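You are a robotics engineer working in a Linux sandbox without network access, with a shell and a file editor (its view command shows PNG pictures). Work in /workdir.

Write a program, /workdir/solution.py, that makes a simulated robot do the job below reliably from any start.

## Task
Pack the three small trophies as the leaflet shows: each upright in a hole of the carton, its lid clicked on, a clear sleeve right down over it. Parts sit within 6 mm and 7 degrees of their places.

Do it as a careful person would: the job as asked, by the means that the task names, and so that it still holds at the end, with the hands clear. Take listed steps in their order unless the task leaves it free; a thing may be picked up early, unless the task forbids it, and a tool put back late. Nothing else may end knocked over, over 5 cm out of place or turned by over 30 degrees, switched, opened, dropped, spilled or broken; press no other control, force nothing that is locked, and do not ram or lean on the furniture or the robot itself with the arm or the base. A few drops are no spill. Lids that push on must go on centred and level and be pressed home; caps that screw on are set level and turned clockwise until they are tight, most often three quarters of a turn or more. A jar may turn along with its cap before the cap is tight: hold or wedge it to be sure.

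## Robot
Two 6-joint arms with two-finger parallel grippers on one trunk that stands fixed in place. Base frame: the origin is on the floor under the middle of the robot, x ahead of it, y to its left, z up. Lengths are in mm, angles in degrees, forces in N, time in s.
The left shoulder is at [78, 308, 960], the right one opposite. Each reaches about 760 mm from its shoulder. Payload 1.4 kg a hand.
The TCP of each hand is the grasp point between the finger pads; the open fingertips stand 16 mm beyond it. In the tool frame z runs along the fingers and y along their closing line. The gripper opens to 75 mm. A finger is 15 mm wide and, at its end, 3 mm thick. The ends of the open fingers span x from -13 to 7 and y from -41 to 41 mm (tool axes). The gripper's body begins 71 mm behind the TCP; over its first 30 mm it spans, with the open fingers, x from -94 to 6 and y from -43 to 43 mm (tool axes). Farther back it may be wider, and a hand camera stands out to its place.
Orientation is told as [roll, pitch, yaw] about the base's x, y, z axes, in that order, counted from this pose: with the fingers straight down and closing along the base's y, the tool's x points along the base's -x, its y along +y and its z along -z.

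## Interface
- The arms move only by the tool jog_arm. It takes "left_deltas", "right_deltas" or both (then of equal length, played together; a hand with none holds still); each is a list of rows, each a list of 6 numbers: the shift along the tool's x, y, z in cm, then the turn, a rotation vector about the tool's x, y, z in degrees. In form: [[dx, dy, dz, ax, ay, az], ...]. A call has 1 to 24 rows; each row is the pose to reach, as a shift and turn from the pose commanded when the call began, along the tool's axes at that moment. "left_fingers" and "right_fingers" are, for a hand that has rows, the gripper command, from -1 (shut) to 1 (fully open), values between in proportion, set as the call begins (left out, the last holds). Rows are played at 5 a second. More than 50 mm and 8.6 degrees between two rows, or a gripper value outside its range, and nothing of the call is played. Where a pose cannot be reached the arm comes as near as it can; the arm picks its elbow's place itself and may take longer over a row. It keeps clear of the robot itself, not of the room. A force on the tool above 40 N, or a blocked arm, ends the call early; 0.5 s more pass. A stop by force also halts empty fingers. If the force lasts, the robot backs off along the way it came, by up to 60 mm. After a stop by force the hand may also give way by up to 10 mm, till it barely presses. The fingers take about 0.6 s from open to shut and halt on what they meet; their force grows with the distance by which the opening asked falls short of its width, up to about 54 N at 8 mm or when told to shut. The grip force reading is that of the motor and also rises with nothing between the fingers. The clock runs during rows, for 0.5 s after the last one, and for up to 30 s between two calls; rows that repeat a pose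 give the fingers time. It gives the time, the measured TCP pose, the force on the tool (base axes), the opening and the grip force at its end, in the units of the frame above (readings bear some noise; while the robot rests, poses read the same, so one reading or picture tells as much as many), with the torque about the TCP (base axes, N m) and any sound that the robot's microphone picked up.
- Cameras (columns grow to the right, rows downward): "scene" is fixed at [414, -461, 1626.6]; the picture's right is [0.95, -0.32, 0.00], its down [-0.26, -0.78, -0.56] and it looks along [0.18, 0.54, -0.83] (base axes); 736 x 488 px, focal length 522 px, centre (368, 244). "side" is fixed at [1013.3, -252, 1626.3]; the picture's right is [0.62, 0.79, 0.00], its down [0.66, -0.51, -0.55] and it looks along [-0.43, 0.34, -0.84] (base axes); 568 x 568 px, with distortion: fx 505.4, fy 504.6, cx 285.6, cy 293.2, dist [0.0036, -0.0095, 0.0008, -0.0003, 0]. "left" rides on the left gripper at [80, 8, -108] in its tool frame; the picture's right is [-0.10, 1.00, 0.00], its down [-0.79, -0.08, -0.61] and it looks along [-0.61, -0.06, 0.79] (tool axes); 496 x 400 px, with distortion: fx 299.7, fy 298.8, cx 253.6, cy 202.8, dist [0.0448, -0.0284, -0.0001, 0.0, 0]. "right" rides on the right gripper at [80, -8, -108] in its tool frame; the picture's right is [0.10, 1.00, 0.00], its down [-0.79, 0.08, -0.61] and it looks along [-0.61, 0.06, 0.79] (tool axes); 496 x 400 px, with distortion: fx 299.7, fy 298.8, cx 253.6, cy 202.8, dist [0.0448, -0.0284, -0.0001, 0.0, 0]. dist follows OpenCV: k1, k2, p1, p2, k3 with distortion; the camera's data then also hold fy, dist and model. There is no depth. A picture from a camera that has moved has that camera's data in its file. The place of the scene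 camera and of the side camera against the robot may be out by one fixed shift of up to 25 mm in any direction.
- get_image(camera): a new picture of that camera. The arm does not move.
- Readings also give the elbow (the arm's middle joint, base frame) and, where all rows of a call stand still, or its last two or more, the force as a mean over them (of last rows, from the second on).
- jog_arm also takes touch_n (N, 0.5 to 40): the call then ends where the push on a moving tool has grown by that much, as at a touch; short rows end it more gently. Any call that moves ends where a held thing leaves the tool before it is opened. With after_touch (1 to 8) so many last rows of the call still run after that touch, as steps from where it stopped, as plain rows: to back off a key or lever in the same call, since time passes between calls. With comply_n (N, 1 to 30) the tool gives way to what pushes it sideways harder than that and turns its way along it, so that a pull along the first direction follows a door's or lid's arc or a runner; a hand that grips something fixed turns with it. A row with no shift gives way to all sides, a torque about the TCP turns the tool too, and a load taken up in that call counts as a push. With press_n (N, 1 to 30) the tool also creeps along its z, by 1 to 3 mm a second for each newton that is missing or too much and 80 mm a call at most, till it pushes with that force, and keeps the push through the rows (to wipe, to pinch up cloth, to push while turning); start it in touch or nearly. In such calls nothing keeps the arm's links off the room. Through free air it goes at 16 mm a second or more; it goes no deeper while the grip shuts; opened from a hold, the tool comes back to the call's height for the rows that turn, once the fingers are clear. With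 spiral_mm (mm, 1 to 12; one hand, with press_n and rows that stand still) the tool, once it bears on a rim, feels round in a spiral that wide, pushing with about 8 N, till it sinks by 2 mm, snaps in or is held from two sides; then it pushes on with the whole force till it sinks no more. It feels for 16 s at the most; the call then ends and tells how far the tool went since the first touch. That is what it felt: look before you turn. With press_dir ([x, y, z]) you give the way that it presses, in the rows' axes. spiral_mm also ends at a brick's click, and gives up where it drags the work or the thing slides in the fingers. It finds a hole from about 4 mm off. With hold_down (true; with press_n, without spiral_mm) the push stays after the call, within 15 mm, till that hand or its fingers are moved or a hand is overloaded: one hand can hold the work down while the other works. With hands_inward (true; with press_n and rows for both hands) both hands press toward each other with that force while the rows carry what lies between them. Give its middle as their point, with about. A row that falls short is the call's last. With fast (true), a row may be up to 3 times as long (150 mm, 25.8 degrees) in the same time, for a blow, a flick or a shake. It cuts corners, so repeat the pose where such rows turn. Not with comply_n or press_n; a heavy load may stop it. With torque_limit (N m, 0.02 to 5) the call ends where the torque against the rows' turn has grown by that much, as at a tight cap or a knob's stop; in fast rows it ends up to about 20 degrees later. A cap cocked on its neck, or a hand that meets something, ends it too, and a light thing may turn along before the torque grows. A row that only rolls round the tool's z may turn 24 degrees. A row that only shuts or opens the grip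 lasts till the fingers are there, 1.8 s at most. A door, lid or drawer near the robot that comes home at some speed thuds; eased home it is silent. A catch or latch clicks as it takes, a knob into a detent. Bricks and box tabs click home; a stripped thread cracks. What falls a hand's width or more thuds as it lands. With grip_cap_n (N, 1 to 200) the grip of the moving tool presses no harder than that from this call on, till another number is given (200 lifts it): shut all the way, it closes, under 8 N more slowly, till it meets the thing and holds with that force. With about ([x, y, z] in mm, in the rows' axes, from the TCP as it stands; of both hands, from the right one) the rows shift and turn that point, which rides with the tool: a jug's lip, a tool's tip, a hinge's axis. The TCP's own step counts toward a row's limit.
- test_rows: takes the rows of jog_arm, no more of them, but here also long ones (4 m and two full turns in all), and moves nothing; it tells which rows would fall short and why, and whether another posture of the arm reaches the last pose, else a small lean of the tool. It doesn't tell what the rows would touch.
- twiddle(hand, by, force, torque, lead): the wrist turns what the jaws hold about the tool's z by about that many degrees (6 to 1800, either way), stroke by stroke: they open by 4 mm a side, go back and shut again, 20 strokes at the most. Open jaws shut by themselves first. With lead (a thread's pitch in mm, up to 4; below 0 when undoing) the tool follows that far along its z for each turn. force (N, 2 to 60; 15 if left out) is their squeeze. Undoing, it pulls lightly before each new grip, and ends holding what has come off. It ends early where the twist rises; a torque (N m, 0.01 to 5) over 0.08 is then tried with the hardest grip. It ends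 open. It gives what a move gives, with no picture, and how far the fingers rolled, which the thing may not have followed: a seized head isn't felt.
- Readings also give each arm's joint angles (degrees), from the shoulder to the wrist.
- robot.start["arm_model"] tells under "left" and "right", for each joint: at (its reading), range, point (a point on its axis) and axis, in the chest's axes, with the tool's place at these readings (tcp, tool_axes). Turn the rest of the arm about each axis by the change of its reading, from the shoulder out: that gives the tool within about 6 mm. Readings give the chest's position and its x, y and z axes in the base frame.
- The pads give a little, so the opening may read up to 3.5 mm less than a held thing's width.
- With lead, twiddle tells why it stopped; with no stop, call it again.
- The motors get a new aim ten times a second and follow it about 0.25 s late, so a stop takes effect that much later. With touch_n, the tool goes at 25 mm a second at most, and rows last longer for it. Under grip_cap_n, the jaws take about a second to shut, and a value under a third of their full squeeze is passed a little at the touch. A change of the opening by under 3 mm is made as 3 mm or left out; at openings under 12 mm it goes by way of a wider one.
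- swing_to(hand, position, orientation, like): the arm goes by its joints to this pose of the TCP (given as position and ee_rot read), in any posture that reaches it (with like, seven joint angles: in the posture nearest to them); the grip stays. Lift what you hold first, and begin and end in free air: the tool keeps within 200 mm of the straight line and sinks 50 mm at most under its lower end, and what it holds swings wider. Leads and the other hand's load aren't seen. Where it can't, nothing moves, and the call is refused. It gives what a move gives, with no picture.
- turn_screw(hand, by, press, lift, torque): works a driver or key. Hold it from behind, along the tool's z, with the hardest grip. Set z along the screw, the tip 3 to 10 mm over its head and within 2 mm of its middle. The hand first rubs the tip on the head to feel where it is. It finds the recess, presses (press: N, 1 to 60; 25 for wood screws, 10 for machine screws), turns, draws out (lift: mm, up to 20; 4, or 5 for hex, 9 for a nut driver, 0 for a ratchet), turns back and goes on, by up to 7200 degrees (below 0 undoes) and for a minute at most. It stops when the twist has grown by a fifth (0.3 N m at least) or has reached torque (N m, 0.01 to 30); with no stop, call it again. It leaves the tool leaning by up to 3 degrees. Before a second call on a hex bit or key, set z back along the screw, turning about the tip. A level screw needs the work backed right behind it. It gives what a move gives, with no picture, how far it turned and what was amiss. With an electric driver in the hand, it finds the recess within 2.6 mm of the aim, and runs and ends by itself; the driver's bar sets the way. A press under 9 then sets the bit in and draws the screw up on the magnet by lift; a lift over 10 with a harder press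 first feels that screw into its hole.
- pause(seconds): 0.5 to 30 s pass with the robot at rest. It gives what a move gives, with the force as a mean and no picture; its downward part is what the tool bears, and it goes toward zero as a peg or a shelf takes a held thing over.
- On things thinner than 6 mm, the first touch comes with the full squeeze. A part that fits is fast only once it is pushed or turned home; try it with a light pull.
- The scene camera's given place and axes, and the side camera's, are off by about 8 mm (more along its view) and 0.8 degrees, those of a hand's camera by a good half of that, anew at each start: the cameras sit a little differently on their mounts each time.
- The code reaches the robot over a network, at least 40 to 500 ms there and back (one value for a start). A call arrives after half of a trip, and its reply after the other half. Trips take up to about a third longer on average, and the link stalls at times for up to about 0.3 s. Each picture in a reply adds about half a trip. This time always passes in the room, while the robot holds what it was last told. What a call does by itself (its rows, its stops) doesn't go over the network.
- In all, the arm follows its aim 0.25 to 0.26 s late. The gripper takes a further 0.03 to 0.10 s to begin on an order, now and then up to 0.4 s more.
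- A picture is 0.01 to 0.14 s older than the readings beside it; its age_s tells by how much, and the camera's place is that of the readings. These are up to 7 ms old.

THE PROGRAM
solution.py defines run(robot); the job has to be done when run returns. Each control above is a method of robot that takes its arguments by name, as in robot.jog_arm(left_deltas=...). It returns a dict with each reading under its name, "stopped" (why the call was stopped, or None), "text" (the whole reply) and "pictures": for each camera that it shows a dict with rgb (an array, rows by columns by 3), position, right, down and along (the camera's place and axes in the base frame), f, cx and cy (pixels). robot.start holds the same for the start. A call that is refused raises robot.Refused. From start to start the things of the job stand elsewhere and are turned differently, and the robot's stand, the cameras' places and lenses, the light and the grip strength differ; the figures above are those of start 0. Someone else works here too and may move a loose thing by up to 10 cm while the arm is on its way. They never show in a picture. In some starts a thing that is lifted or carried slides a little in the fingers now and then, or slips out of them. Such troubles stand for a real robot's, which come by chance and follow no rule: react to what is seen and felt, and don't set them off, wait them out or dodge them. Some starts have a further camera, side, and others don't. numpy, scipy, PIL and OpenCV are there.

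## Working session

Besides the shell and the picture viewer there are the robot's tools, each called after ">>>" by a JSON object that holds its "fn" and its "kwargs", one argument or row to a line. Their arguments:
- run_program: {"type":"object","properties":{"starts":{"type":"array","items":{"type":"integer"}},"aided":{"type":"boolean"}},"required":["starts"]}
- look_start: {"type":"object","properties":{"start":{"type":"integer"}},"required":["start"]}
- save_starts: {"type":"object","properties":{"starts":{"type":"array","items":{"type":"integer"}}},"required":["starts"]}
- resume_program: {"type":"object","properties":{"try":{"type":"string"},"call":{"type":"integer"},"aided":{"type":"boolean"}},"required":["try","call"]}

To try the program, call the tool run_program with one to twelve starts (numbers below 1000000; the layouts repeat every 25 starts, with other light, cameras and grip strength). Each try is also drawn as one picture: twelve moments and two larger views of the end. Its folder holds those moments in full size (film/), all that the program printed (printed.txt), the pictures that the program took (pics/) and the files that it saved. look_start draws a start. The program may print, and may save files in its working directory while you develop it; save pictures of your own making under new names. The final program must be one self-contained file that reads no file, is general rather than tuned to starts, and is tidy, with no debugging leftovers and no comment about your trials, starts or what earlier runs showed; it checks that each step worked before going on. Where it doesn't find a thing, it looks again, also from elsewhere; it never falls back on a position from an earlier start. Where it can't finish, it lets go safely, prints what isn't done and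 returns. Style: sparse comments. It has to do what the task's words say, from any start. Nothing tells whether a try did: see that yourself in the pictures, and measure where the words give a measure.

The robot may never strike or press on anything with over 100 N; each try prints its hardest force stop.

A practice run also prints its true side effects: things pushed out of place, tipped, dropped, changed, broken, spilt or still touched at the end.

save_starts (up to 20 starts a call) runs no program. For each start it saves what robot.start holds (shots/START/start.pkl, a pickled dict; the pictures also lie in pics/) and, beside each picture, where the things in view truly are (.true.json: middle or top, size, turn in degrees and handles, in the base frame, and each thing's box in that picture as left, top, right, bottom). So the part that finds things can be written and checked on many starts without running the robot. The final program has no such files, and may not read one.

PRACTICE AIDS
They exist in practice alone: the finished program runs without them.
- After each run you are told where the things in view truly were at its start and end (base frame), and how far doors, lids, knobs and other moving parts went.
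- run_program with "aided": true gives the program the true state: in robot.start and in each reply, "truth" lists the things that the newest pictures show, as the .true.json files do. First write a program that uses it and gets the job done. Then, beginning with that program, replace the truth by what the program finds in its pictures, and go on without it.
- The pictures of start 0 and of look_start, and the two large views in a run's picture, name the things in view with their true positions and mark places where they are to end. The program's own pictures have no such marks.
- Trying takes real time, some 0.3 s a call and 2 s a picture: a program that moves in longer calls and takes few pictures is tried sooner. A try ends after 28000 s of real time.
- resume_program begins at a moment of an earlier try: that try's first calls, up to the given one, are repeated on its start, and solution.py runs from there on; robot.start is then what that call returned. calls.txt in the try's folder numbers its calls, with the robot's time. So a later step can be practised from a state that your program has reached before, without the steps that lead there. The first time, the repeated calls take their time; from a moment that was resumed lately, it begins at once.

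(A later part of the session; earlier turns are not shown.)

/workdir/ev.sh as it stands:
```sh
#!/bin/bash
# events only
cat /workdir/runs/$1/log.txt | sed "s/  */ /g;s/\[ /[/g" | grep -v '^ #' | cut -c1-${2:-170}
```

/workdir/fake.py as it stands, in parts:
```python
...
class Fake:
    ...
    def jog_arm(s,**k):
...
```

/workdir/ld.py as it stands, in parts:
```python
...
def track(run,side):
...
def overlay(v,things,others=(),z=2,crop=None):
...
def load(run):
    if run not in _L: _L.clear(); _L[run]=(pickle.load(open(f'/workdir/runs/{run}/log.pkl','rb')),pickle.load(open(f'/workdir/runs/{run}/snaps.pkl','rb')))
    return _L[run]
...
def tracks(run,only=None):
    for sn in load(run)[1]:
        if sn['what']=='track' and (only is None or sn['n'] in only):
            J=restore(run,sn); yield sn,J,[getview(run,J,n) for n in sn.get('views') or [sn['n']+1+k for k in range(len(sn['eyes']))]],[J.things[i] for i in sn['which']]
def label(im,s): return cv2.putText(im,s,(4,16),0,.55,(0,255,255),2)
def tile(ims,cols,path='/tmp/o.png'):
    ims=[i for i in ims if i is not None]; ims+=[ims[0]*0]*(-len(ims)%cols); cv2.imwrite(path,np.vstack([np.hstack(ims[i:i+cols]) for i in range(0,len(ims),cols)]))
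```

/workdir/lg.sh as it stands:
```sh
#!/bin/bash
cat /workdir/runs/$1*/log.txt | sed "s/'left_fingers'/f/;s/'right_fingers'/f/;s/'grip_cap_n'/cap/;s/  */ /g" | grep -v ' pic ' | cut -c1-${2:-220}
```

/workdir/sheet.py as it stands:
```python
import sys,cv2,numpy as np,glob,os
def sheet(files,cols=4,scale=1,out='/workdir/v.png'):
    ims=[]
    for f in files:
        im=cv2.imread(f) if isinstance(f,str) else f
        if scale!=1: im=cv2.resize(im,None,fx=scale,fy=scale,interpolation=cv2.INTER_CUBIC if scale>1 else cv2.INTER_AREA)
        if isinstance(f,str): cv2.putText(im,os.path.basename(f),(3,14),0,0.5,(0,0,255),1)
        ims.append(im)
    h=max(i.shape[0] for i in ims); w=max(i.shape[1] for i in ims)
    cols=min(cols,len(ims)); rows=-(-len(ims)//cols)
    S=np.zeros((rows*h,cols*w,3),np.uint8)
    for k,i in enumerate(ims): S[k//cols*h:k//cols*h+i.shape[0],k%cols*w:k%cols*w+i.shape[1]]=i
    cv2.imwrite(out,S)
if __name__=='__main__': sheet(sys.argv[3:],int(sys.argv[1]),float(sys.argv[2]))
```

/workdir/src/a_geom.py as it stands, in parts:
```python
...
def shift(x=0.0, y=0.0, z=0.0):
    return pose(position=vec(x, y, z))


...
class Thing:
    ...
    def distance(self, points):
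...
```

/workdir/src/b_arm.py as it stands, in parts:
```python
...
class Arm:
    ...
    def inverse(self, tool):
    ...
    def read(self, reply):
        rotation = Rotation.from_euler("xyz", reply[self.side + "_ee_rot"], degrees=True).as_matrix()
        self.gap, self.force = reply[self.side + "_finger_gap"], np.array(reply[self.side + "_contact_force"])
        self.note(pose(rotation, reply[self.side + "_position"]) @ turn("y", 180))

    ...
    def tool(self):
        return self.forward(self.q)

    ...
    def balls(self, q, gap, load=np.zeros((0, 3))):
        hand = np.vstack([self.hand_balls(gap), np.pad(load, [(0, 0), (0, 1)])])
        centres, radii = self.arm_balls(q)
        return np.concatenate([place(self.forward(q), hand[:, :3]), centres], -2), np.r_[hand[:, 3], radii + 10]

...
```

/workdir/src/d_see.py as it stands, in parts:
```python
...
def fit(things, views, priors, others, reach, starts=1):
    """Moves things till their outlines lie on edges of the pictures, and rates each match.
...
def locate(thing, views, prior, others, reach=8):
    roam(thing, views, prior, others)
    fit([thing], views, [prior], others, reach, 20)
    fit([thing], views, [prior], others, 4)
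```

View /workdir/runs/021_start13/film.png

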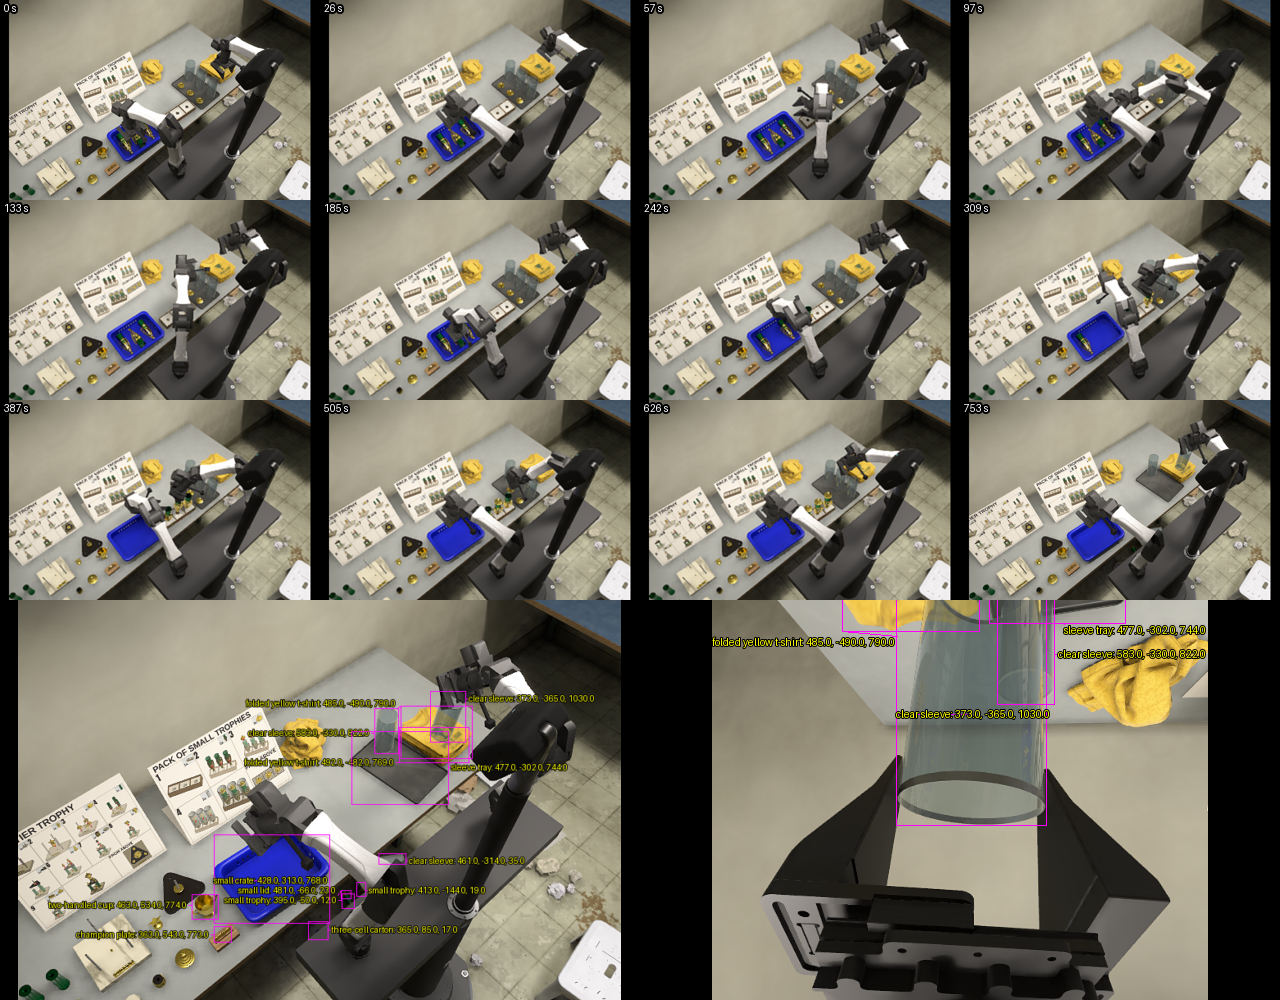

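```bash
cd /workdir && for s in 0 2; do ./lg.sh 021_start$s 170 | sed -n '/== advance sleeve/,$p' | sed 's/\[ /[/g' | grep -E '^==|Try|cap|r 1 \{f|l 1 \{f|track.*sleeve|seated|heard|reach'; echo; done; ./lg.sh 021_start2 170 | grep -B8 'held up'
```

```text
== advance sleeve #393 t=None
== grasp right sleeve [527.6 -245.1 745.4] ax[0. -0. 1.] m0.38 n597 e5.6 h150 tilt 60 q [6.44 16.07 129.09 -24.09 88.8 -0.47]
 track#396 sleeve [527.4 -245.1 745.7] ax[0. -0. 1.] m0.35 n81 e1.8 moved [-0.2 -0. 0.3] 0.1deg 0.1s
 #402 t=795.2 r 1 {cap: 10, f: -1.0} p [528.4, -242.9, 897.2] F [-1.1, -0.7, 0.7] gap 72.6 11.7 
== advance sleeve #403 t=797.1
== set_in right cell 2 q [28. 28.79 103.87 -12.07 88.39 -0.32]
 track#409 sleeve [545.9 -38.7 945.5] ax[0.01 0.01 1. ] m0.62 n127 e5.3 moved [-1.9 -0.9 1.8] 0.4deg 0.2s
 track#414 sleeve [551.3 -35. 945.8] ax[-0. 0. 1.] m0.61 n128 e5.2 moved [0.5 -0.2 0.1] 0.2deg 0.2s
 track#419 sleeve [553. -34.8 866.8] ax[-0.01 -0. 1. ] m0.45 n169 e3.9 moved [2.2 1.1 -3.8] 0.5deg 0.2s
 track#426 sleeve [553.5 -35.7 791.8] ax[-0. 0.01 1. ] m0.52 n198 e5.2 moved [2.2 -0.1 0.6] 0.3deg 0.2s
 #436 t=848.3 r 1 {f: 1.0} p [549.3, -33.8, 921.0] F [-1.7, -1.7, 0.6] gap 75.1 0.1 
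 track#441 sleeve2 [553.2 -33. 768.2] ax[-0. -0. 1.] m0.54 n188 e5.4 moved [0.1 0.4 -1.6] 0.3deg 0.2s
 seated? sleeve 2 [-0.5 1.4 -1.4] 0.4 True
== advance sleeve #441 t=None
== grasp right sleeve [629.1 -232.3 744.6] ax[0. -0.01 1. ] m0.34 n588 e4.6 h149 tilt 75 q [6.39 35.96 114.52 -44.48 88.61 0.12]
 track#444 sleeve [626.9 -234.5 745.4] ax[0.01 -0. 1. ] m0.35 n81 e1.8 moved [-2.2 -2.1 0.8] 0.3deg 0.1s
 #450 t=873.6 r 1 {cap: 10, f: -1.0} p [626.9, -233.3, 895.1] F [-0.5, -0.8, 1.1] gap 72.4 10.7 
== advance sleeve #451 t=875.7
== set_in right cell 0 q [44.49 45.17 90.28 -29.58 100.77 3.08]
 track#457 sleeve [540.6 128.9 944.5] ax[0.01 -0. 1. ] m0.63 n114 e5.1 moved [1. 2.4 1.2] 0.6deg 0.2s
 track#466 sleeve [540.4 125.9 867.7] ax[0.01 -0. 1. ] m0.60 n156 e5.6 moved [0.5 1.1 0.5] 0.3deg 0.2s
 track#472 sleeve [538.9 122.6 786.6] ax[0.01 0.01 1. ] m0.49 n207 e4.8 moved [-0.4 -0.9 -0.4] 0.4deg 0.2s
 track#480 sleeve [542.7 125.8 790.7] ax[-0.01 -0.01 1. ] m0.59 n210 e6.4 moved [0.4 -0.4 -0. ] 0.4deg 0.3s
 #488 t=927.6 r 1 {f: 1.0} p [537.5, 123.7, 920.9] F [-1.4, -1.3, 1.2] gap 75.1 0.1 
 track#493 sleeve0 [542.1 125.7 769.3] ax[-0.01 -0. 1. ] m0.51 n195 e5.0 moved [0. 0. 0.] 0.0deg 0.2s
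Trying again: the carton is not where it was.

== advance sleeve #402 t=None
== grasp left sleeve [592.8 61.1 750.6] ax[0.01 0. 1. ] m0.45 n625 e7.5 h151 tilt 45 q [24.26 44.86 70.44 20.83 91.27 2.06]
 track#405 sleeve [591.9 61.6 750.3] ax[0.01 0. 1. ] m0.54 n83 e3.5 moved [-0.9 0.5 -0.4] 0.1deg 0.1s
 #411 t=747.5 l 1 {cap: 10, f: -1.0} p [594.2, 65.1, 897.4] F [3.2, -2.0, 0.0] gap 72.2 10.6 
== advance sleeve #412 t=749.3
== set_in left cell 0 q [-11.99 -8.08 135.51 8.96 91.16 0.88]
 track#418 sleeve [393.8 376.3 950.1] ax[0.02 0.01 1. ] m0.56 n214 e6.0 moved [3.5 0.7 0.1] 0.3deg 0.2s
 track#423 sleeve [391.6 375.4 875.8] ax[0.02 0.01 1. ] m0.54 n217 e5.8 moved [-0. -0.5 0.1] 0.3deg 0.2s
 track#430 sleeve [392.3 377.3 795.8] ax[0.01 -0.01 1. ] m0.59 n236 e6.7 moved [-0.5 0.3 0.3] 0.2deg 0.2s
 #438 t=785.9 l 1 {f: 1.0} p [390.9, 375.0, 916.0] F [-0.2, 0.4, 1.6] gap 75.0 0.1 
 track#443 sleeve0 [394.7 376.6 772.7] ax[0.01 0. 1. ] m0.55 n250 e6.3 moved [0. -1.3 -1.6] 0.3deg 0.2s
 seated? sleeve 0 [1.4 -1.1 -0.9] 0.3 True
== advance sleeve #443 t=None
== grasp left sleeve [666.9 131.3 749.8] ax[0. -0. 1.] m0.39 n669 e6.2 h151 tilt 50 q [15.83 53.1 59.15 18.69 91.31 1.46]
 track#446 sleeve [666.4 130.9 749. ] ax[0. 0. 1.] m0.50 n83 e3.2 moved [-0.5 -0.5 -0.8] 0.1deg 0.1s
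 #452 t=808.7 l 1 {cap: 10, f: -1.0} p [666.0, 134.8, 895.1] F [-1.6, 0.8, 0.0] gap 71.4 12.3 
== advance sleeve #453 t=810.5
== set_in left cell 1 q [-14.45 9.24 117.95 21.45 50.77 -44.9 ]
 track#459 sleeve [444.3 315.9 950.4] ax[0.02 -0.02 1. ] m0.47 n124 e3.5 moved [-0.3 1.7 -0.1] 1.0deg 0.2s
 track#465 sleeve [444.5 315.3 870.9] ax[0.01 -0.01 1. ] m0.42 n183 e3.7 moved [0.7 1.1 -3.4] 0.4deg 0.3s
 track#471 sleeve [444.3 312.3 798.2] ax[0.01 0.01 1. ] m0.49 n188 e4.7 moved [-0.6 -3. 3.6] 1.1deg 0.2s
 track#480 sleeve [444.2 314.1 795.8] ax[0.01 -0. 1. ] m0.49 n193 e4.7 moved [0.2 -0.7 0.2] 0.2deg 0.2s
 #492 t=867.6 l 1 {f: 1.0} p [445.0, 316.8, 915.6] F [-0.6, 0.9, 1.8] gap 75.0 0.0 
 track#497 sleeve1 [443.5 315.8 772.7] ax[0. 0. 1.] m0.35 n263 e3.3 moved [-1.9 0.6 -0.8] 0.6deg 0.3s
 seated? sleeve 1 [-2.1 -1.2 -1.4] 0.4 True
== advance sleeve #497 t=None
== grasp left sleeve [740.6 201.4 748.9] ax[0. -0. 1.] m0.46 n727 e8.3 h150 tilt 65 q [11.81 61.71 53.87 1.54 106.09 8. ]
 track#500 sleeve [742.1 204.2 751.1] ax[0. -0. 1.] m0.37 n85 e2.1 moved [1.5 2.9 2.2] 0.1deg 0.1s
 #507 t=894.0 l 1 {cap: 10, f: -1.0} p [742.1, 206.1, 897.8] F [-3.1, 0.7, 0.6] gap 71.9 13.5 
== advance sleeve #508 t=896.0
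== set_in left cell 2 q [21.61 17.12 118.53 -1.49 140.78 36.04]
 track#514 sleeve [496.6 248.6 946.8] ax[0.01 0.01 1. ] m0.66 n135 e6.0 moved [0.9 -2.7 -3.1] 1.1deg 0.2s
 track#520 sleeve [497.8 256.2 872. ] ax[-0.02 -0.02 1. ] m0.47 n161 e4.1 moved [2.4 1.7 -3.2] 1.5deg 0.2s
Trying again: the left arm was held up (None).
== survey () {'widely': False}
 seated? sleeve 1 [-0.8 -3. 0.6] 0.4 True
 seated? sleeve 0 [2.3 0.1 -0.1] 0.6 True
== advance sleeve #540 t=961.9
== set_in left cell 2 q [6.89 5.87 135.16 -23.9 90.27 -0.94]
 track#546 sleeve [463.6 256.9 957.4] ax[0.22 -0.04 0.97] m0.33 n155 e2.3 moved [-31.6 5.8 7.5] 12.6deg 0.2s
 track#552 sleeve [492.1 249.9 950.5] ax[0.02 0.01 1. ] m0.26 n156 e1.4 moved [-3.5 -1.2 -0.8] 1.2deg 0.2s
 track#557 sleeve [495.9 252.9 948.2] ax[0.01 0. 1. ] m0.16 n168 e0.2 moved [0. 0. 0.] 0.0deg 0.2s
Trying again: the sleeve is not where it was.
== put_down

 track#520 sleeve [497.8 256.2 872. ] ax[-0.02 -0.02 1. ] m0.47 n161 e4.1 moved [ 2.4 1.7 -3.2] 1.5deg 0.2s
 track#520 carton [445.9 316.3 748.3] ax[-0. -0.01 1. ] m0.57 n170 e4.5 moved [ 0.1 0.3 -0.9] 0.2deg 0.2s
 #521 t=921.9 l 1 p [495.1, 250.4, 1021.1] F [0.4, -0.3, 0.8] gap 71.9 13.7 
 #522 t=922.9 l 1 p [497.0, 253.6, 1025.8] F [-1.6, 0.0, -2.6] gap 71.9 13.1 
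 #523 t=923.9 l 1 p [497.5, 252.8, 1028.7] F [-1.7, 0.4, -1.3] gap 71.9 12.4 
 #524 t=924.9 l 1 p [494.8, 252.0, 1027.7] F [0.5, 0.1, 1.3] gap 71.9 12.7 
 #525 t=927.8 l 8 p [513.8, 258.8, 1004.4] F [-3.2, 3.1, 9.1] gap 72.2 10.2 
 #526 t=930.4 l 9 p [510.6, 252.8, 1034.3] F [-2.5, 1.8, -1.9] gap 71.5 7.5 
Trying again: the left arm was held up (None).
```

```bash
cd /workdir && sed -n '386,392p' runs/021_start13/calls.txt | cut -c1-200; cp solution.py /tmp/sol_keep.py; cat > solution.py <<'EOF'
def run(robot):
    def f(g, n=1, **k):
        r = robot.jog_arm(right_deltas=[[0]*6]*n, right_fingers=g, **k); return f'{g}{list(k.values()) or ""}:{r["right_finger_gap"]}/{r["right_finger_force"]}'
    print(f(1), f(1), f(1, 4), f(0.99), f(1, grip_cap_n=200), f(1))
    print(f(-1, grip_cap_n=10), f(1), f(0.84), f(1))
    print(f(-1, grip_cap_n=10), f(1), f(-1, grip_cap_n=1), f(1))
    print(f(-1, grip_cap_n=10), f(1), f(-1, grip_cap_n=20), f(1))
    print(f(-1, grip_cap_n=10), f(1, grip_cap_n=200))
    for c in (6, 8, 12, 14, 16, 20): print(f(-1, grip_cap_n=c), f(1))
EOF
```

```text
386 672.5 s jog_arm
387 673.4 s jog_arm
388 674.7 s jog_arm
389 675.6 s jog_arm
390 677.6 s jog_arm
391 677.8 s get_image
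392 683.0 s jog_arm
```

>>> {"fn": "resume_program", "kwargs": {
  "try": "021_start13",
  "call": 388
}}

```text
start 13: the program ran to its end; ended at 712 s after 32 calls; force stops 0; side effects: none; picture: runs/022_start13/film.png
truly, at the start (base frame, mm): three-cell carton middle [385.0, 1.0, 757.0], turned -93.0 degrees; small trophy middle [431.0, 394.0, 767.0], turned 168.0 degrees; clear sleeve middle [355.0, -279.0, 822.0], turned -89.0 degrees; small trophy middle [429.0, 313.0, 767.0], turned 5.0 degrees; clear sleeve middle [457.0, -277.0, 822.0], turned -89.0 degrees; small trophy middle [422.0, 232.0, 767.0], turned -175.0 degrees; clear sleeve middle [559.0, -275.0, 822.0], turned -89.0 degrees; small lid middle [365.0, -187.0, 761.0], turned -89.0 degrees; small lid middle [455.0, -185.0, 761.0], turned -89.0 degrees; small lid middle [545.0, -184.0, 761.0], turned -89.0 degrees; small crate middle [428.0, 313.0, 768.0], turned -93.0 degrees; champion plate middle [363.0, 543.0, 773.0], turned -90.0 degrees; slotted block middle [363.0, 543.0, 753.0], turned -90.0 degrees; two-handled cup middle [463.0, 534.0, 774.0], turned -90.0 degrees; sleeve tray middle [456.0, -237.0, 744.0], turned -89.0 degrees; folded yellow t-shirt middle [484.0, -487.0, 790.0], turned -90.0 degrees
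truly, at the end (base frame, mm): three-cell carton middle [385.0, 2.0, 757.0], turned -93.0 degrees; small trophy middle [382.0, 0.0, 817.0], turned -149.0 degrees; clear sleeve middle [355.0, -279.0, 822.0], turned -89.0 degrees; small trophy middle [391.0, 88.0, 817.0], turned 79.0 degrees; clear sleeve middle [381.0, -80.0, 844.0], turned -61.0 degrees; small trophy middle [377.0, -80.0, 817.0], turned -160.0 degrees; clear sleeve middle [559.0, -275.0, 822.0], turned -89.0 degrees; small lid middle [390.0, 84.0, 904.0], turned -15.0 degrees; small lid middle [381.0, -79.0, 904.0], turned -40.0 degrees; small lid middle [386.0, 3.0, 904.0], turned -34.0 degrees; sleeve tray middle [456.0, -237.0, 744.0], turned -89.0 degrees; small crate middle [428.0, 313.0, 768.0], turned -93.0 degrees; yellow t-shirt middle [785.0, -110.0, 770.0], its own corners (two of the hem, then the upper outer ends) [[706.0, -115.0, 740.0], [778.0, -107.0, 740.0], [835.0, -209.0, 739.0], [730.0, -34.0, 739.0]], the middle of its top edge [869.0, -132.0, 743.0], 20% lying open; packing leaflet middle [785.0, 230.0, 871.0], turned -90.0 degrees; folded yellow t-shirt middle [484.0, -487.0, 790.0], turned -90.0 degrees; folded yellow t-shirt middle [492.0, -481.0, 769.0], turned -88.0 degrees
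1:72.6/11.1 1:72.6/10.5 1:72.6/10.4 0.99:72.6/11.3 1[200]:72.6/11.1 1:72.6/10.1
-1[10]:72.6/10.7 1:72.6/10.6 0.84:72.6/11.3 1:72.6/10.9
-1[10]:72.6/11.1 1:72.6/11.0 -1[1]:72.6/5.9 1:74.9/0.0
-1[10]:72.3/11.5 1:74.9/0.1 -1[20]:72.3/16.2 1:74.9/0.2
-1[10]:72.3/11.6 1[200]:74.9/0.0
-1[6]:72.6/4.1 1:72.6/4.4
-1[8]:72.6/5.2 1:74.9/0.1
-1[12]:72.3/14.9 1:74.9/0.1
-1[14]:72.3/15.4 1:74.9/0.2
-1[16]:72.3/15.3 1:74.9/0.1
-1[20]:72.3/16.4 1:74.9/0.0
```

```bash
cd /workdir && cat > solution.py <<'EOF'
def run(robot):
    def f(g, n=1, **k):
        r = robot.jog_arm(right_deltas=[[0]*6]*n, right_fingers=g, **k); return f'{list(k.values()) or ""}{r["right_finger_gap"]}/{r["right_finger_force"]:.0f}'
    for c in (18, 10, 14, 25, 7): print(*[f(-1, grip_cap_n=c)+'>'+f(1) for _ in range(5)])
EOF
```

```text
(no output)
```

>>> {"fn": "resume_program", "kwargs": {
  "try": "021_start13",
  "call": 388
}}

```text
start 13: the program ran to its end; ended at 743 s after 50 calls; force stops 0; side effects: small sleeve is still touched; picture: runs/023_start13/film.png
truly, at the start (base frame, mm): three-cell carton middle [385.0, 1.0, 757.0], turned -93.0 degrees; small trophy middle [431.0, 394.0, 767.0], turned 168.0 degrees; clear sleeve middle [355.0, -279.0, 822.0], turned -89.0 degrees; small trophy middle [429.0, 313.0, 767.0], turned 5.0 degrees; clear sleeve middle [457.0, -277.0, 822.0], turned -89.0 degrees; small trophy middle [422.0, 232.0, 767.0], turned -175.0 degrees; clear sleeve middle [559.0, -275.0, 822.0], turned -89.0 degrees; small lid middle [365.0, -187.0, 761.0], turned -89.0 degrees; small lid middle [455.0, -185.0, 761.0], turned -89.0 degrees; small lid middle [545.0, -184.0, 761.0], turned -89.0 degrees; small crate middle [428.0, 313.0, 768.0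], turned -93.0 degrees; champion plate middle [363.0, 543.0, 773.0], turned -90.0 degrees; slotted block middle [363.0, 543.0, 753.0], turned -90.0 degrees; two-handled cup middle [463.0, 534.0, 774.0], turned -90.0 degrees; sleeve tray middle [456.0, -237.0, 744.0], turned -89.0 degrees; folded yellow t-shirt middle [484.0, -487.0, 790.0], turned -90.0 degrees
truly, at the end (base frame, mm): three-cell carton middle [385.0, 2.0, 757.0], turned -93.0 degrees; small trophy middle [382.0, 0.0, 817.0], turned -149.0 degrees; clear sleeve middle [355.0, -279.0, 822.0], turned -89.0 degrees; small trophy middle [391.0, 88.0, 817.0], turned 79.0 degrees; clear sleeve middle [380.0, -80.0, 844.0], turned -61.0 degrees; small trophy middle [377.0, -80.0, 817.0], turned -160.0 degrees; clear sleeve middle [559.0, -275.0, 822.0], turned -89.0 degrees; small lid middle [390.0, 84.0, 904.0], turned -15.0 degrees; small lid middle [381.0, -79.0, 904.0], turned -40.0 degrees; small lid middle [386.0, 3.0, 904.0], turned -34.0 degrees; sleeve tray middle [456.0, -237.0, 744.0], turned -89.0 degrees; small crate middle [428.0, 313.0, 768.0], turned -93.0 degrees; yellow t-shirt middle [785.0, -110.0, 770.0], its own corners (two of the hem, then the upper outer ends) [[706.0, -115.0, 740.0], [778.0, -107.0, 740.0], [835.0, -209.0, 739.0], [730.0, -34.0, 739.0]], the middle of its top edge [869.0, -132.0, 743.0], 20% lying open; packing leaflet middle [785.0, 230.0, 871.0], turned -90.0 degrees; folded yellow t-shirt middle [484.0, -487.0, 790.0], turned -90.0 degrees; folded yellow t-shirt middle [492.0, -481.0, 769.0], turned -88.0 degrees
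[18]72.3/16>74.9/0 [18]72.3/15>74.9/0 [18]72.3/15>74.9/0 [18]72.3/15>74.9/0 [18]72.3/15>74.9/0
[10]72.3/12>74.9/0 [10]72.3/12>74.9/0 [10]72.3/11>74.9/0 [10]72.3/12>74.9/0 [10]72.3/12>74.9/0
[14]72.3/14>74.9/0 [14]72.3/15>74.9/0 [14]72.3/15>74.9/0 [14]72.3/14>74.9/0 [14]72.3/15>74.9/0
[25]72.0/21>74.9/0 [25]72.0/21>74.9/0 [25]72.0/22>74.9/0 [25]72.0/22>74.9/0 [25]72.0/22>74.9/0
[7]72.6/7>74.9/0 [7]72.6/7>74.9/0 [7]72.6/7>74.9/0 [7]72.6/7>74.9/0 [7]72.6/8>72.6/9
```

```bash
cd /workdir && ./ev.sh 021_start0 150 | sed '/== advance sleeve/,$d' | grep -vE '^ (cal|crate|lid|sleeve|carton|trophy)|== adv|track.*carton' | sed 's/ 0.[0-9]s$//;s/ax\[[^]]*\]//'
```

```text
== survey () {'widely': False}
== grasp left trophy [631.4 355.6 760.4]  m0.36 n489 e4.4 h142 tilt -55 q [-7.3 32.55 116.16 3.02 87.5 -4.81]
 track#53 trophy [631.4 355.6 760.4]  m0.18 n66 e0.2 moved [0. 0. 0.] 0.0deg
Trying again: the trophy is not where it was.
== survey () {'widely': False}
== grasp left trophy [631.8 355.3 760.8]  m0.34 n585 e4.3 h142 tilt -55 q [-7.29 32.51 116.45 2.48 87.46 -4.83]
 track#80 trophy [631.8 355.3 760.8]  m0.15 n65 e-0.1 moved [0. 0. 0.] 0.0deg
Trying again: the trophy is not where it was.
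== survey () {'widely': True}
== grasp left trophy [632.2 355.2 760.7]  m0.34 n388 e3.5 h142 tilt -50 q [-7.68 30.82 122.37 -6.9 86.63 -5.16]
 track#108 trophy [632.2 354.2 760.3]  m0.33 n78 e1.5 moved [-0. -1. -0.4] 0.2deg
== set_in left cell 0 q [2.48 51.98 72.64 53.26 40.38 93.63]
 track#122 trophy [541.6 126.5 795.4]  m0.62 n153 e5.7 moved [0.6 -2.2 -0.3] 1.0deg
 track#128 trophy [542.7 127.4 774.8]  m0.65 n141 e5.8 moved [-0.3 -0.3 0.3] 0.2deg
 track#143 trophy0 [541.3 126. 746.2]  m0.65 n159 e6.2 moved [-0.5 0.2 -1.3] 1.1deg
 seated? trophy 0 [1. -0.6 -1.1] 1.0 True
== grasp left trophy [478.1 423.5 766. ]  m0.39 n274 e3.8 h13 tilt 90 q [-15.49 54.14 73.06 50.72 89.79 -11.17]
 track#146 trophy [483. 427. 769.]  m0.38 n78 e2.0 moved [4.8 3.4 3. ] 2.5deg
== grasp right trophy [441.2 -58.3 795.6]  m0.38 n78 e2.0 h142 tilt 65 q [18.81 40.62 74.42 34.03 54.2 -10.51]
 track#158 trophy [443.4 -62.1 790.9]  m0.66 n68 e4.1 moved [2.5 -3.7 -4.9] 2.5deg
== set_in right cell 2 q [28.27 33.3 109.32 -26.53 89.99 0.99]
 track#170 trophy [553.7 -34.2 794.8]  m0.60 n156 e5.5 moved [2.6 1.4 1.3] 0.4deg
 track#176 trophy [553.3 -35.4 774.1]  m0.66 n124 e5.5 moved [2.2 1. 0.4] 0.2deg
 track#190 trophy2 [553.2 -34. 746.9]  m0.70 n139 e6.4 moved [-0.2 0.7 -2. ] 1.0deg
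 seated? trophy 2 [-0.7 0.7 -1.7] 1.2 True
== grasp left trophy [485.5 268.4 755.8]  m0.48 n259 e5.1 h140 tilt 115 q [3.49 55.25 75.11 18.99 92.88 4.67]
 track#193 trophy [483.1 266.8 755.8]  m0.34 n38 e1.1 moved [-2.5 -1.5 0. ] 0.1deg
== grasp right trophy [450.9 187. 1083.7]  m0.34 n38 e1.1 h9 tilt -115 q [43.19 32.46 91.64 -36.35 55.1 -22.92]
 track#203 trophy [451.5 188.6 1082.1]  m0.54 n61 e3.0 moved [0.4 1.4 -1.5] 0.7deg
== grasp left trophy [577.5 10.2 950.5]  m0.54 n61 e3.0 h142 tilt 75 q [25.76 19.62 142.7 -61.38 121.93 95.2 ]
 track#215 trophy [576.4 11.2 951.8]  m0.42 n86 e2.4 moved [-1. 1.1 1.2] 1.0deg
== set_in left cell 1 q [35.89 32.46 117.91 -41.15 117.98 9.9 ]
 track#230 trophy [547.4 46.8 792.2]  m0.65 n119 e5.4 moved [2.4 0.1 -3.5] 0.6deg
 track#237 trophy [540.7 44.6 773.1]  m0.69 n94 e5.2 moved [-1.1 -0.7 -0.4] 0.4deg
 track#244 trophy [543.5 44.9 775.3]  m0.66 n105 e5.1 moved [0.1 0.8 0.1] 0.4deg
 track#259 trophy1 [544. 44.7 746.5]  m0.76 n55 e4.4 moved [-0.1 0.8 -1.6] 0.4deg
 seated? trophy 1 [0.3 -0.5 -1.9] 0.3 True
== grasp left lid [528.8 -151.7 747.7]  m0.35 n433 e3.9 h37 tilt 54 q [45.13 60.84 74.35 -8.8 90.36 1.2 ]
 track#262 lid [530.4 -155.7 747.8]  m0.48 n87 e3.0 moved [1.6 -4.1 0.1] 0.2deg
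== set_in left cell 1 q [28.34 24.75 102.18 -0.01 88.84 -0.25]
 track#275 lid [541. 45.8 916.1]  m0.53 n166 e4.7 moved [-2.2 0.9 0.6] 1.1deg
 track#275 trophy1 [543.2 46.5 746.3]  m0.48 n170 e4.1 moved [-0.7 1.7 -0.2] 2.0deg
 track#280 lid [547.2 47.4 915.7]  m0.51 n161 e4.5 moved [-0.3 0.1 0.1] 0.3deg
 track#280 trophy1 [542.6 46.7 746.4]  m0.50 n168 e4.4 moved [-0.7 0.2 0.1] 0.2deg
 track#285 lid [546.5 47.5 900.1]  m0.52 n165 e4.7 moved [-0.5 0.1 0.1] 0.3deg
 track#285 trophy1 [543. 47.3 746.6]  m0.48 n129 e3.7 moved [0.4 0.6 0.2] 0.4deg
 track#306 lid1 [547.2 46.1 892.1]  m0.53 n261 e6.0 moved [0.1 -0.5 2.5] 0.5deg
 track#306 trophy1 [543.1 46.5 745.9]  m0.56 n61 e3.1 moved [0.1 -0.8 -0.8] 0.3deg
 seated? lid 1 [0.6 -0.3 3.3] 0.8 True
== grasp right lid [619.1 -141.5 747.2]  m0.46 n516 e6.8 h37 tilt 51 q [19.64 52.12 90.93 -11.35 105.26 12.83]
 track#309 lid [619.1 -141. 746.9]  m0.53 n91 e3.5 moved [0. 0.5 -0.3] 0.2deg
== set_in right cell 2 q [28.33 29.8 94.76 3.93 89.08 -0.41]
 track#323 lid [545.8 -37.8 918.2]  m0.61 n159 e5.7 moved [-2. -0.7 1.5] 0.8deg
 track#323 trophy2 [551.1 -32.4 745.6]  m0.65 n161 e6.3 moved [0.9 2.6 -0.8] 1.2deg
 track#328 lid [550.9 -35.8 914.4]  m0.59 n157 e5.3 moved [0.2 0.3 0. ] 0.3deg
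 track#328 trophy2 [552. -32.3 745.6]  m0.70 n160 e6.8 moved [1. 0.1 -0. ] 0.3deg
 track#333 lid [552. -35.2 900.3]  m0.53 n154 e4.6 moved [-0.1 0. -0.1] 0.4deg
 track#333 trophy2 [551.7 -32.6 745.8]  m0.55 n126 e4.4 moved [-0.3 -0.3 0.2] 0.1deg
 track#352 lid2 [552.7 -34.8 890.9]  m0.53 n261 e6.0 moved [1. 0.6 2.1] 0.4deg
 track#352 trophy2 [551.3 -33.2 744.8]  m0.63 n65 e3.8 moved [-0.5 -0.6 -1. ] 0.7deg
 seated? lid 2 [0.5 0.3 3.1] 0.6 True
== grasp right lid [708.9 -131.5 746.4]  m0.37 n535 e4.9 h37 tilt 54 q [17.64 70.98 54.42 3.55 104.09 11.18]
 track#355 lid [707.4 -133.5 746.5]  m0.52 n87 e3.3 moved [-1.5 -2. 0.1] 0.1deg
== set_in right cell 0 q [41.79 50.28 60.61 16.6 89.78 -0.13]
 track#366 lid [539.1 126.7 915.2]  m0.53 n166 e4.8 moved [-0.1 0.4 -0. ] 0.6deg
 track#366 trophy0 [539.1 127.1 745.1]  m0.64 n167 e6.2 moved [0.2 2.2 -2.4] 1.7deg
 track#372 lid [544.9 127. 900.4]  m0.50 n169 e4.4 moved [0.3 0.4 -0.4] 1.1deg
 track#372 trophy0 [538.9 131.2 745. ]  m0.54 n142 e4.5 moved [-0.2 4.1 -0.1] 1.3deg
 track#393 lid0 [543.7 129.2 890.2]  m0.47 n262 e5.0 moved [0.1 0.9 2.3] 0.7deg
 track#393 trophy0 [539.4 130.2 745.2]  m0.60 n78 e3.9 moved [0.6 -1.1 0.2] 1.2deg
 seated? lid 0 [0.9 0.3 2.1] 0.6 True
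```

```bash
cd /workdir && for s in 0 2 13; do ./ev.sh 021_start$s 130 | grep -B2 'Trying' | grep track; done; cat > fails.py <<'EOF'
exec(open('ld.py').read())
ims=[]
for run,only in eval(sys.argv[1]).items():
  for sn,J,V,T in tracks(run,only):
    b=[t.frame for t in T]
    for t,p in zip(T,sn['priors']): locate(t,V,p,J.things)
    fit(T,V,sn['priors'],J.things,4)
    for t,f in zip(T,b): print(run,sn['n'],t.kind,round(t.match,2),t.seen,(t.frame-f)[:3,3])
    ims+=[label(overlay(v,T,J.things,1),f'{run} {sn["n"]}') for v in V]
tile(ims,min(4,len(ims)))
EOF
python3 fails.py "{'021_start0':[53,80,493],'021_start2':[520,557]}"
```

```text
 track#53 trophy [631.4 355.6 760.4] ax[-0.99 -0.03 0.1 ] m0.18 n66 e0.2 moved [0. 0. 0.] 0.0deg 0.1s
 track#80 trophy [631.8 355.3 760.8] ax[-1. -0.03 0.09] m0.15 n65 e-0.1 moved [0. 0. 0.] 0.0deg 0.1s
 track#493 sleeve0 [542.1 125.7 769.3] ax[-0.01 -0. 1. ] m0.51 n195 e5.0 moved [0. 0. 0.] 0.0deg 0.2s
 track#493 carton [547.4 45. 743.8] ax[-0.01 -0. 1. ] m0.26 n176 e0.5 moved [0. 0. 0.] 0.0deg 0.2s
 track#293 lid [604.2 197.6 753. ] ax[-0. 0. 1.] m0.12 n92 e-0.4 moved [0. 0. 0.] 0.0deg 0.1s
 track#520 sleeve [497.8 256.2 872. ] ax[-0.02 -0.02 1. ] m0.47 n161 e4.1 moved [2.4 1.7 -3.2] 1.5deg 0.2s
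 track#520 carton [445.9 316.3 748.3] ax[-0. -0.01 1. ] m0.57 n170 e4.5 moved [0.1 0.3 -0.9] 0.2deg 0.2s
 track#557 sleeve [495.9 252.9 948.2] ax[0.01 0. 1. ] m0.16 n168 e0.2 moved [0. 0. 0.] 0.0deg 0.2s
 track#557 carton [446.2 316.2 748. ] ax[0. -0. 1.] m0.45 n126 e2.6 moved [0. 0. 0.] 0.0deg 0.2s
 track#54 trophy [504.3 307.2 754.3] ax[-0.99 0.06 0.09] m0.20 n59 e0.3 moved [0. 0. 0.] 0.0deg 0.1s
 track#394 sleeve2 [381.4 -79.1 762.4] ax[0.01 0. 1. ] m0.10 n256 e-0.8 moved [0. 0. 0.] 0.0deg 0.3s
 track#394 carton [385.9 1.7 737. ] ax[0.01 0. 1. ] m0.54 n250 e5.1 moved [0. 0. 0.] 0.0deg 0.3s
 track#423 sleeve [378.8 -351.3 743.7] ax[0. -0. 1.] m0.18 n87 e0.3 moved [0. 0. 0.] 0.0deg 0.1s
021_start0 53 trophy 0.18 66 [ 1.24 -0.31 -0.18]
021_start0 80 trophy 0.15 65 [ 0.53 -0.1  -0.54]
021_start0 493 sleeve 0.51 195 [ 0.44  0.08 -4.42]
021_start0 493 carton 0.26 176 [-0.1   0.36  0.29]
021_start2 520 sleeve 0.47 161 [ 2.42  1.74 -3.17]
021_start2 520 carton 0.57 170 [ 0.12  0.33 -0.86]
021_start2 557 sleeve 0.16 168 [-13.48  -1.58  -4.15]
021_start2 557 carton 0.45 126 [-0.26  1.38 -0.35]
```

View /tmp/o.png

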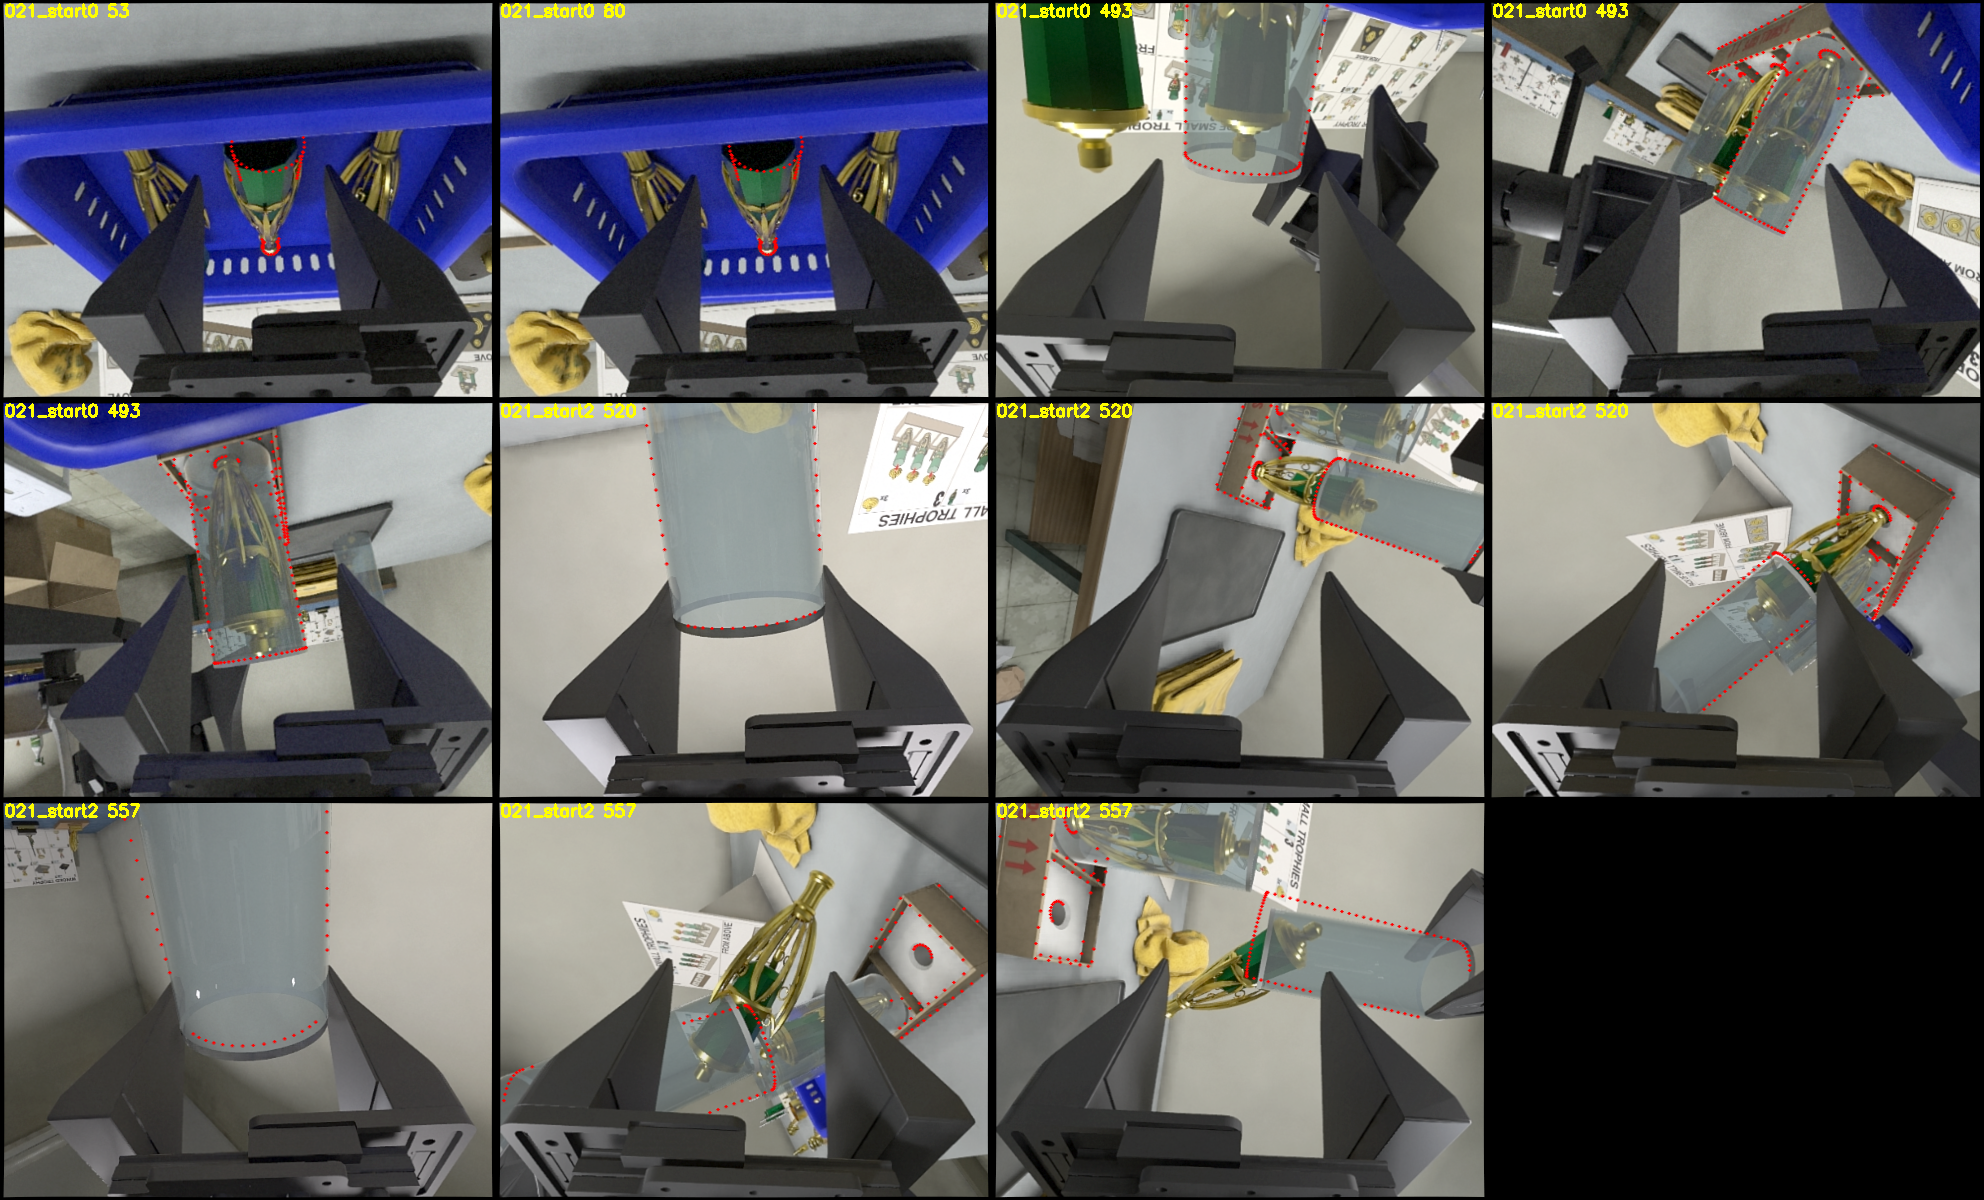

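```bash
cd /workdir && cat > /tmp/t.py <<'EOF'
exec(open('ld.py').read())
run='021_start2'; log,S=load(run)
for sn,J,V,T in tracks(run,[520]):
    a=J.arms[0]; o=J.arms[1]
    for n in (524,525):
        a.read(log[n]); print(n,a.q,a.tool[:3,3],log[n]['text'][:0])
        for dz in (0,-20,-50,-80,-100):
            q=a.inverse(shift(z=dz)@a.tool); P,R=a.balls(q,72); d=J.distance(P,[a.held])-R; d2=o.distance(P)-R; print(dz,q.round(),d.min().round(),d.argmin(),len(P),P[d.argmin()],d2.min().round(),d2.argmin())
for i,r,aim,motor,tau in track(run,'left'):
    if i in (524,525): print(aim,motor,tau)
print(log[525]['text'])
EOF
python3 /tmp/t.py; python3 fails.py "{'021_start2':[293],'021_start13':[54]}"; cat > solution.py <<'EOF'
def run(robot):
    for c in ("scene", "right", "left"): robot.get_image(camera=c)
EOF
```

```text
524 [ 21.47   9.53 101.18  24.42 140.3   35.94] [ 491.97  248.72 1030.56] 
0 [ 21.  10. 101.  24. 140.  36.] 83.0 76 84 [ 170.16  254.06 1261.98] 58.0 1
-20 [ 21.  10. 105.  20. 140.  36.] 65.0 53 84 [479.05 286.35 998.38] 54.0 1
-50 [ 22.  12. 110.  13. 140.  36.] 36.0 53 84 [479.05 286.35 968.38] 50.0 82
-80 [ 22.  14. 115.   7. 140.  36.] 11.0 53 84 [479.05 286.35 938.38] 36.0 83
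-100 [ 22.  16. 117.   2. 140.  36.] 8.0 45 84 [466.12 278.17 925.93] 26.0 83
525 [ 21.47  11.2  112.25   0.29 146.5   34.5 ] [ 510.02  256.24 1008.19] 
0 [ 21.  11. 112.   0. 147.  35.] 64.0 53 84 [496.95 293.02 993.78] 56.0 82
-20 [ 21.  13. 115.  -4. 147.  35.] 45.0 53 84 [496.95 293.02 973.78] 47.0 82
-50 [ 22.  16. 119. -11. 147.  35.] 21.0 45 84 [483.44 283.8  948.66] 37.0 83
-80 [ 22.  20. 122. -18. 147.  35.] 8.0 29 84 [454.77 273.03 926.54] 27.0 83
-100 [ 22.  22. 124. -22. 147.  35.] 3.0 31 84 [458.65 279.43 929.35] 24.0 83
[ 21.42   9.11 100.23  27.28 141.12  33.89] [ 21.43   9.   100.46  26.81 141.12  33.57] [-0.02 -0.5  -0.56 -0.22  0.03  0.01]
[ 21.48  13.89 114.2    8.23 141.24  33.35] [ 21.43  10.66 111.53   2.61 147.37  32.03] [-1.25 -3.84 -2.33 -0.48  1.36 -0.39]
clock: 927.8
left_position: [513.8, 258.8, 1004.4]
left_ee_rot: [-5.2, -72.0, 46.3]
left_contact_force: [-3.2, 3.1, 9.1]
left_wrist_torque: [0.21, 0.07, -0.02]
left_finger_gap: 72.2
left_finger_force: 10.2
left_joint angles: [21.5, 10.7, 0.0, 111.5, 2.6, 147.4, 32.0]
left_elbow: [123.9, 275.1, 1219.1]
right_position: [554.4, 112.6, 922.9]
right_ee_rot: [-59.8, -35.5, 144.4]
right_contact_force: [-3.1, -0.9, 0.1]
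right_wrist_torque: [-0.03, 0.03, -0.02]
right_finger_gap: 75.0
right_finger_force: 0.0
right_joint angles: [34.4, 46.2, 0.0, 78.4, -4.7, 55.2, -68.6]
right_elbow: [233.9, -181.1, 1142.9]
left joints allow a turn about the tool's z of: [160.0, -80.0]
chest position: [-0.0, -0.1, 959.9]
chest axes: [[1.0, 0.0, 0.0002], [0.0, 1.0, 0.0001], [-0.0002, -0.0001, 1.0]]
021_start2 293 lid 0.12 92 [ 2.2  18.97  1.74]
021_start13 54 trophy 0.2 59 [ 0.09 -0.01 -0.24]
```

>>> {"fn": "resume_program", "kwargs": {
  "try": "021_start2",
  "call": 525
}}

```text
start 2: the program ran to its end; ended at 929 s after 3 calls; force stops 0; side effects: small sleeve is still touched; picture: runs/024_start2/film.png
truly, at the start (base frame, mm): three-cell carton middle [447.0, 318.0, 768.0], turned -50.0 degrees; small trophy middle [187.0, 608.0, 778.0], turned -148.0 degrees; clear sleeve middle [594.0, 62.0, 833.0], turned -46.0 degrees; small trophy middle [241.0, 548.0, 778.0], turned 49.0 degrees; clear sleeve middle [668.0, 132.0, 833.0], turned -46.0 degrees; small trophy middle [292.0, 484.0, 778.0], turned -131.0 degrees; clear sleeve middle [742.0, 203.0, 833.0], turned -46.0 degrees; small lid middle [539.0, 136.0, 772.0], turned -46.0 degrees; small lid middle [604.0, 199.0, 772.0], turned -46.0 degrees; small lid middle [669.0, 261.0, 772.0], turned -46.0 degrees; small crate middle [240.0, 547.0, 779.0], turned -50.0 degrees; sleeve tray middle [640.0, 161.0, 755.0], turned -46.0 degrees
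truly, at the end (base frame, mm): three-cell carton middle [447.0, 317.0, 768.0], turned -50.0 degrees; small trophy middle [447.0, 321.0, 827.0], turned 72.0 degrees; clear sleeve middle [396.0, 378.0, 855.0], turned -13.0 degrees; small trophy middle [394.0, 374.0, 827.0], turned -105.0 degrees; clear sleeve middle [443.0, 317.0, 855.0], turned -73.0 degrees; small trophy middle [503.0, 256.0, 828.0], turned 135.0 degrees; clear sleeve middle [508.0, 254.0, 945.0], turned -14.0 degrees; small lid middle [445.0, 317.0, 915.0], turned -30.0 degrees; small lid middle [516.0, 250.0, 914.0], turned -53.0 degrees; small lid middle [395.0, 378.0, 915.0], turned -7.0 degrees; sleeve tray middle [640.0, 161.0, 755.0], turned -46.0 degrees; folded yellow t-shirt middle [784.0, -25.0, 801.0], turned -47.0 degrees; folded yellow t-shirt middle [786.0, -15.0, 780.0], turned -46.0 degrees; folded yellow t-shirt middle [785.0, -27.0, 759.0], turned -49.0 degrees; yellow t-shirt middle [751.0, 456.0, 781.0], its own corners (two of the hem, then the upper outer ends) [[696.0, 399.0, 750.0], [743.0, 454.0, 750.0], [854.0, 417.0, 750.0], [659.0, 475.0, 750.0]], the middle of its top edge [828.0, 497.0, 754.0], 20% lying open
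```

```bash
cd /workdir && ls runs/024_start2/pics | tail -8; python3 -c "
import cv2,glob,numpy as np
f=sorted(glob.glob('runs/024_start2/pics/*right.png'))[-1]; a=cv2.imread(f); b=cv2.imread('/tmp/o.png'); cv2.imwrite('/tmp/o.png',np.vstack([cv2.resize(a,None,fx=2,fy=2,interpolation=cv2.INTER_CUBIC),b]))"
```

```text
578_scene.json
578_scene.png
579_right.json
579_right.png
580_left.json
580_left.png
```

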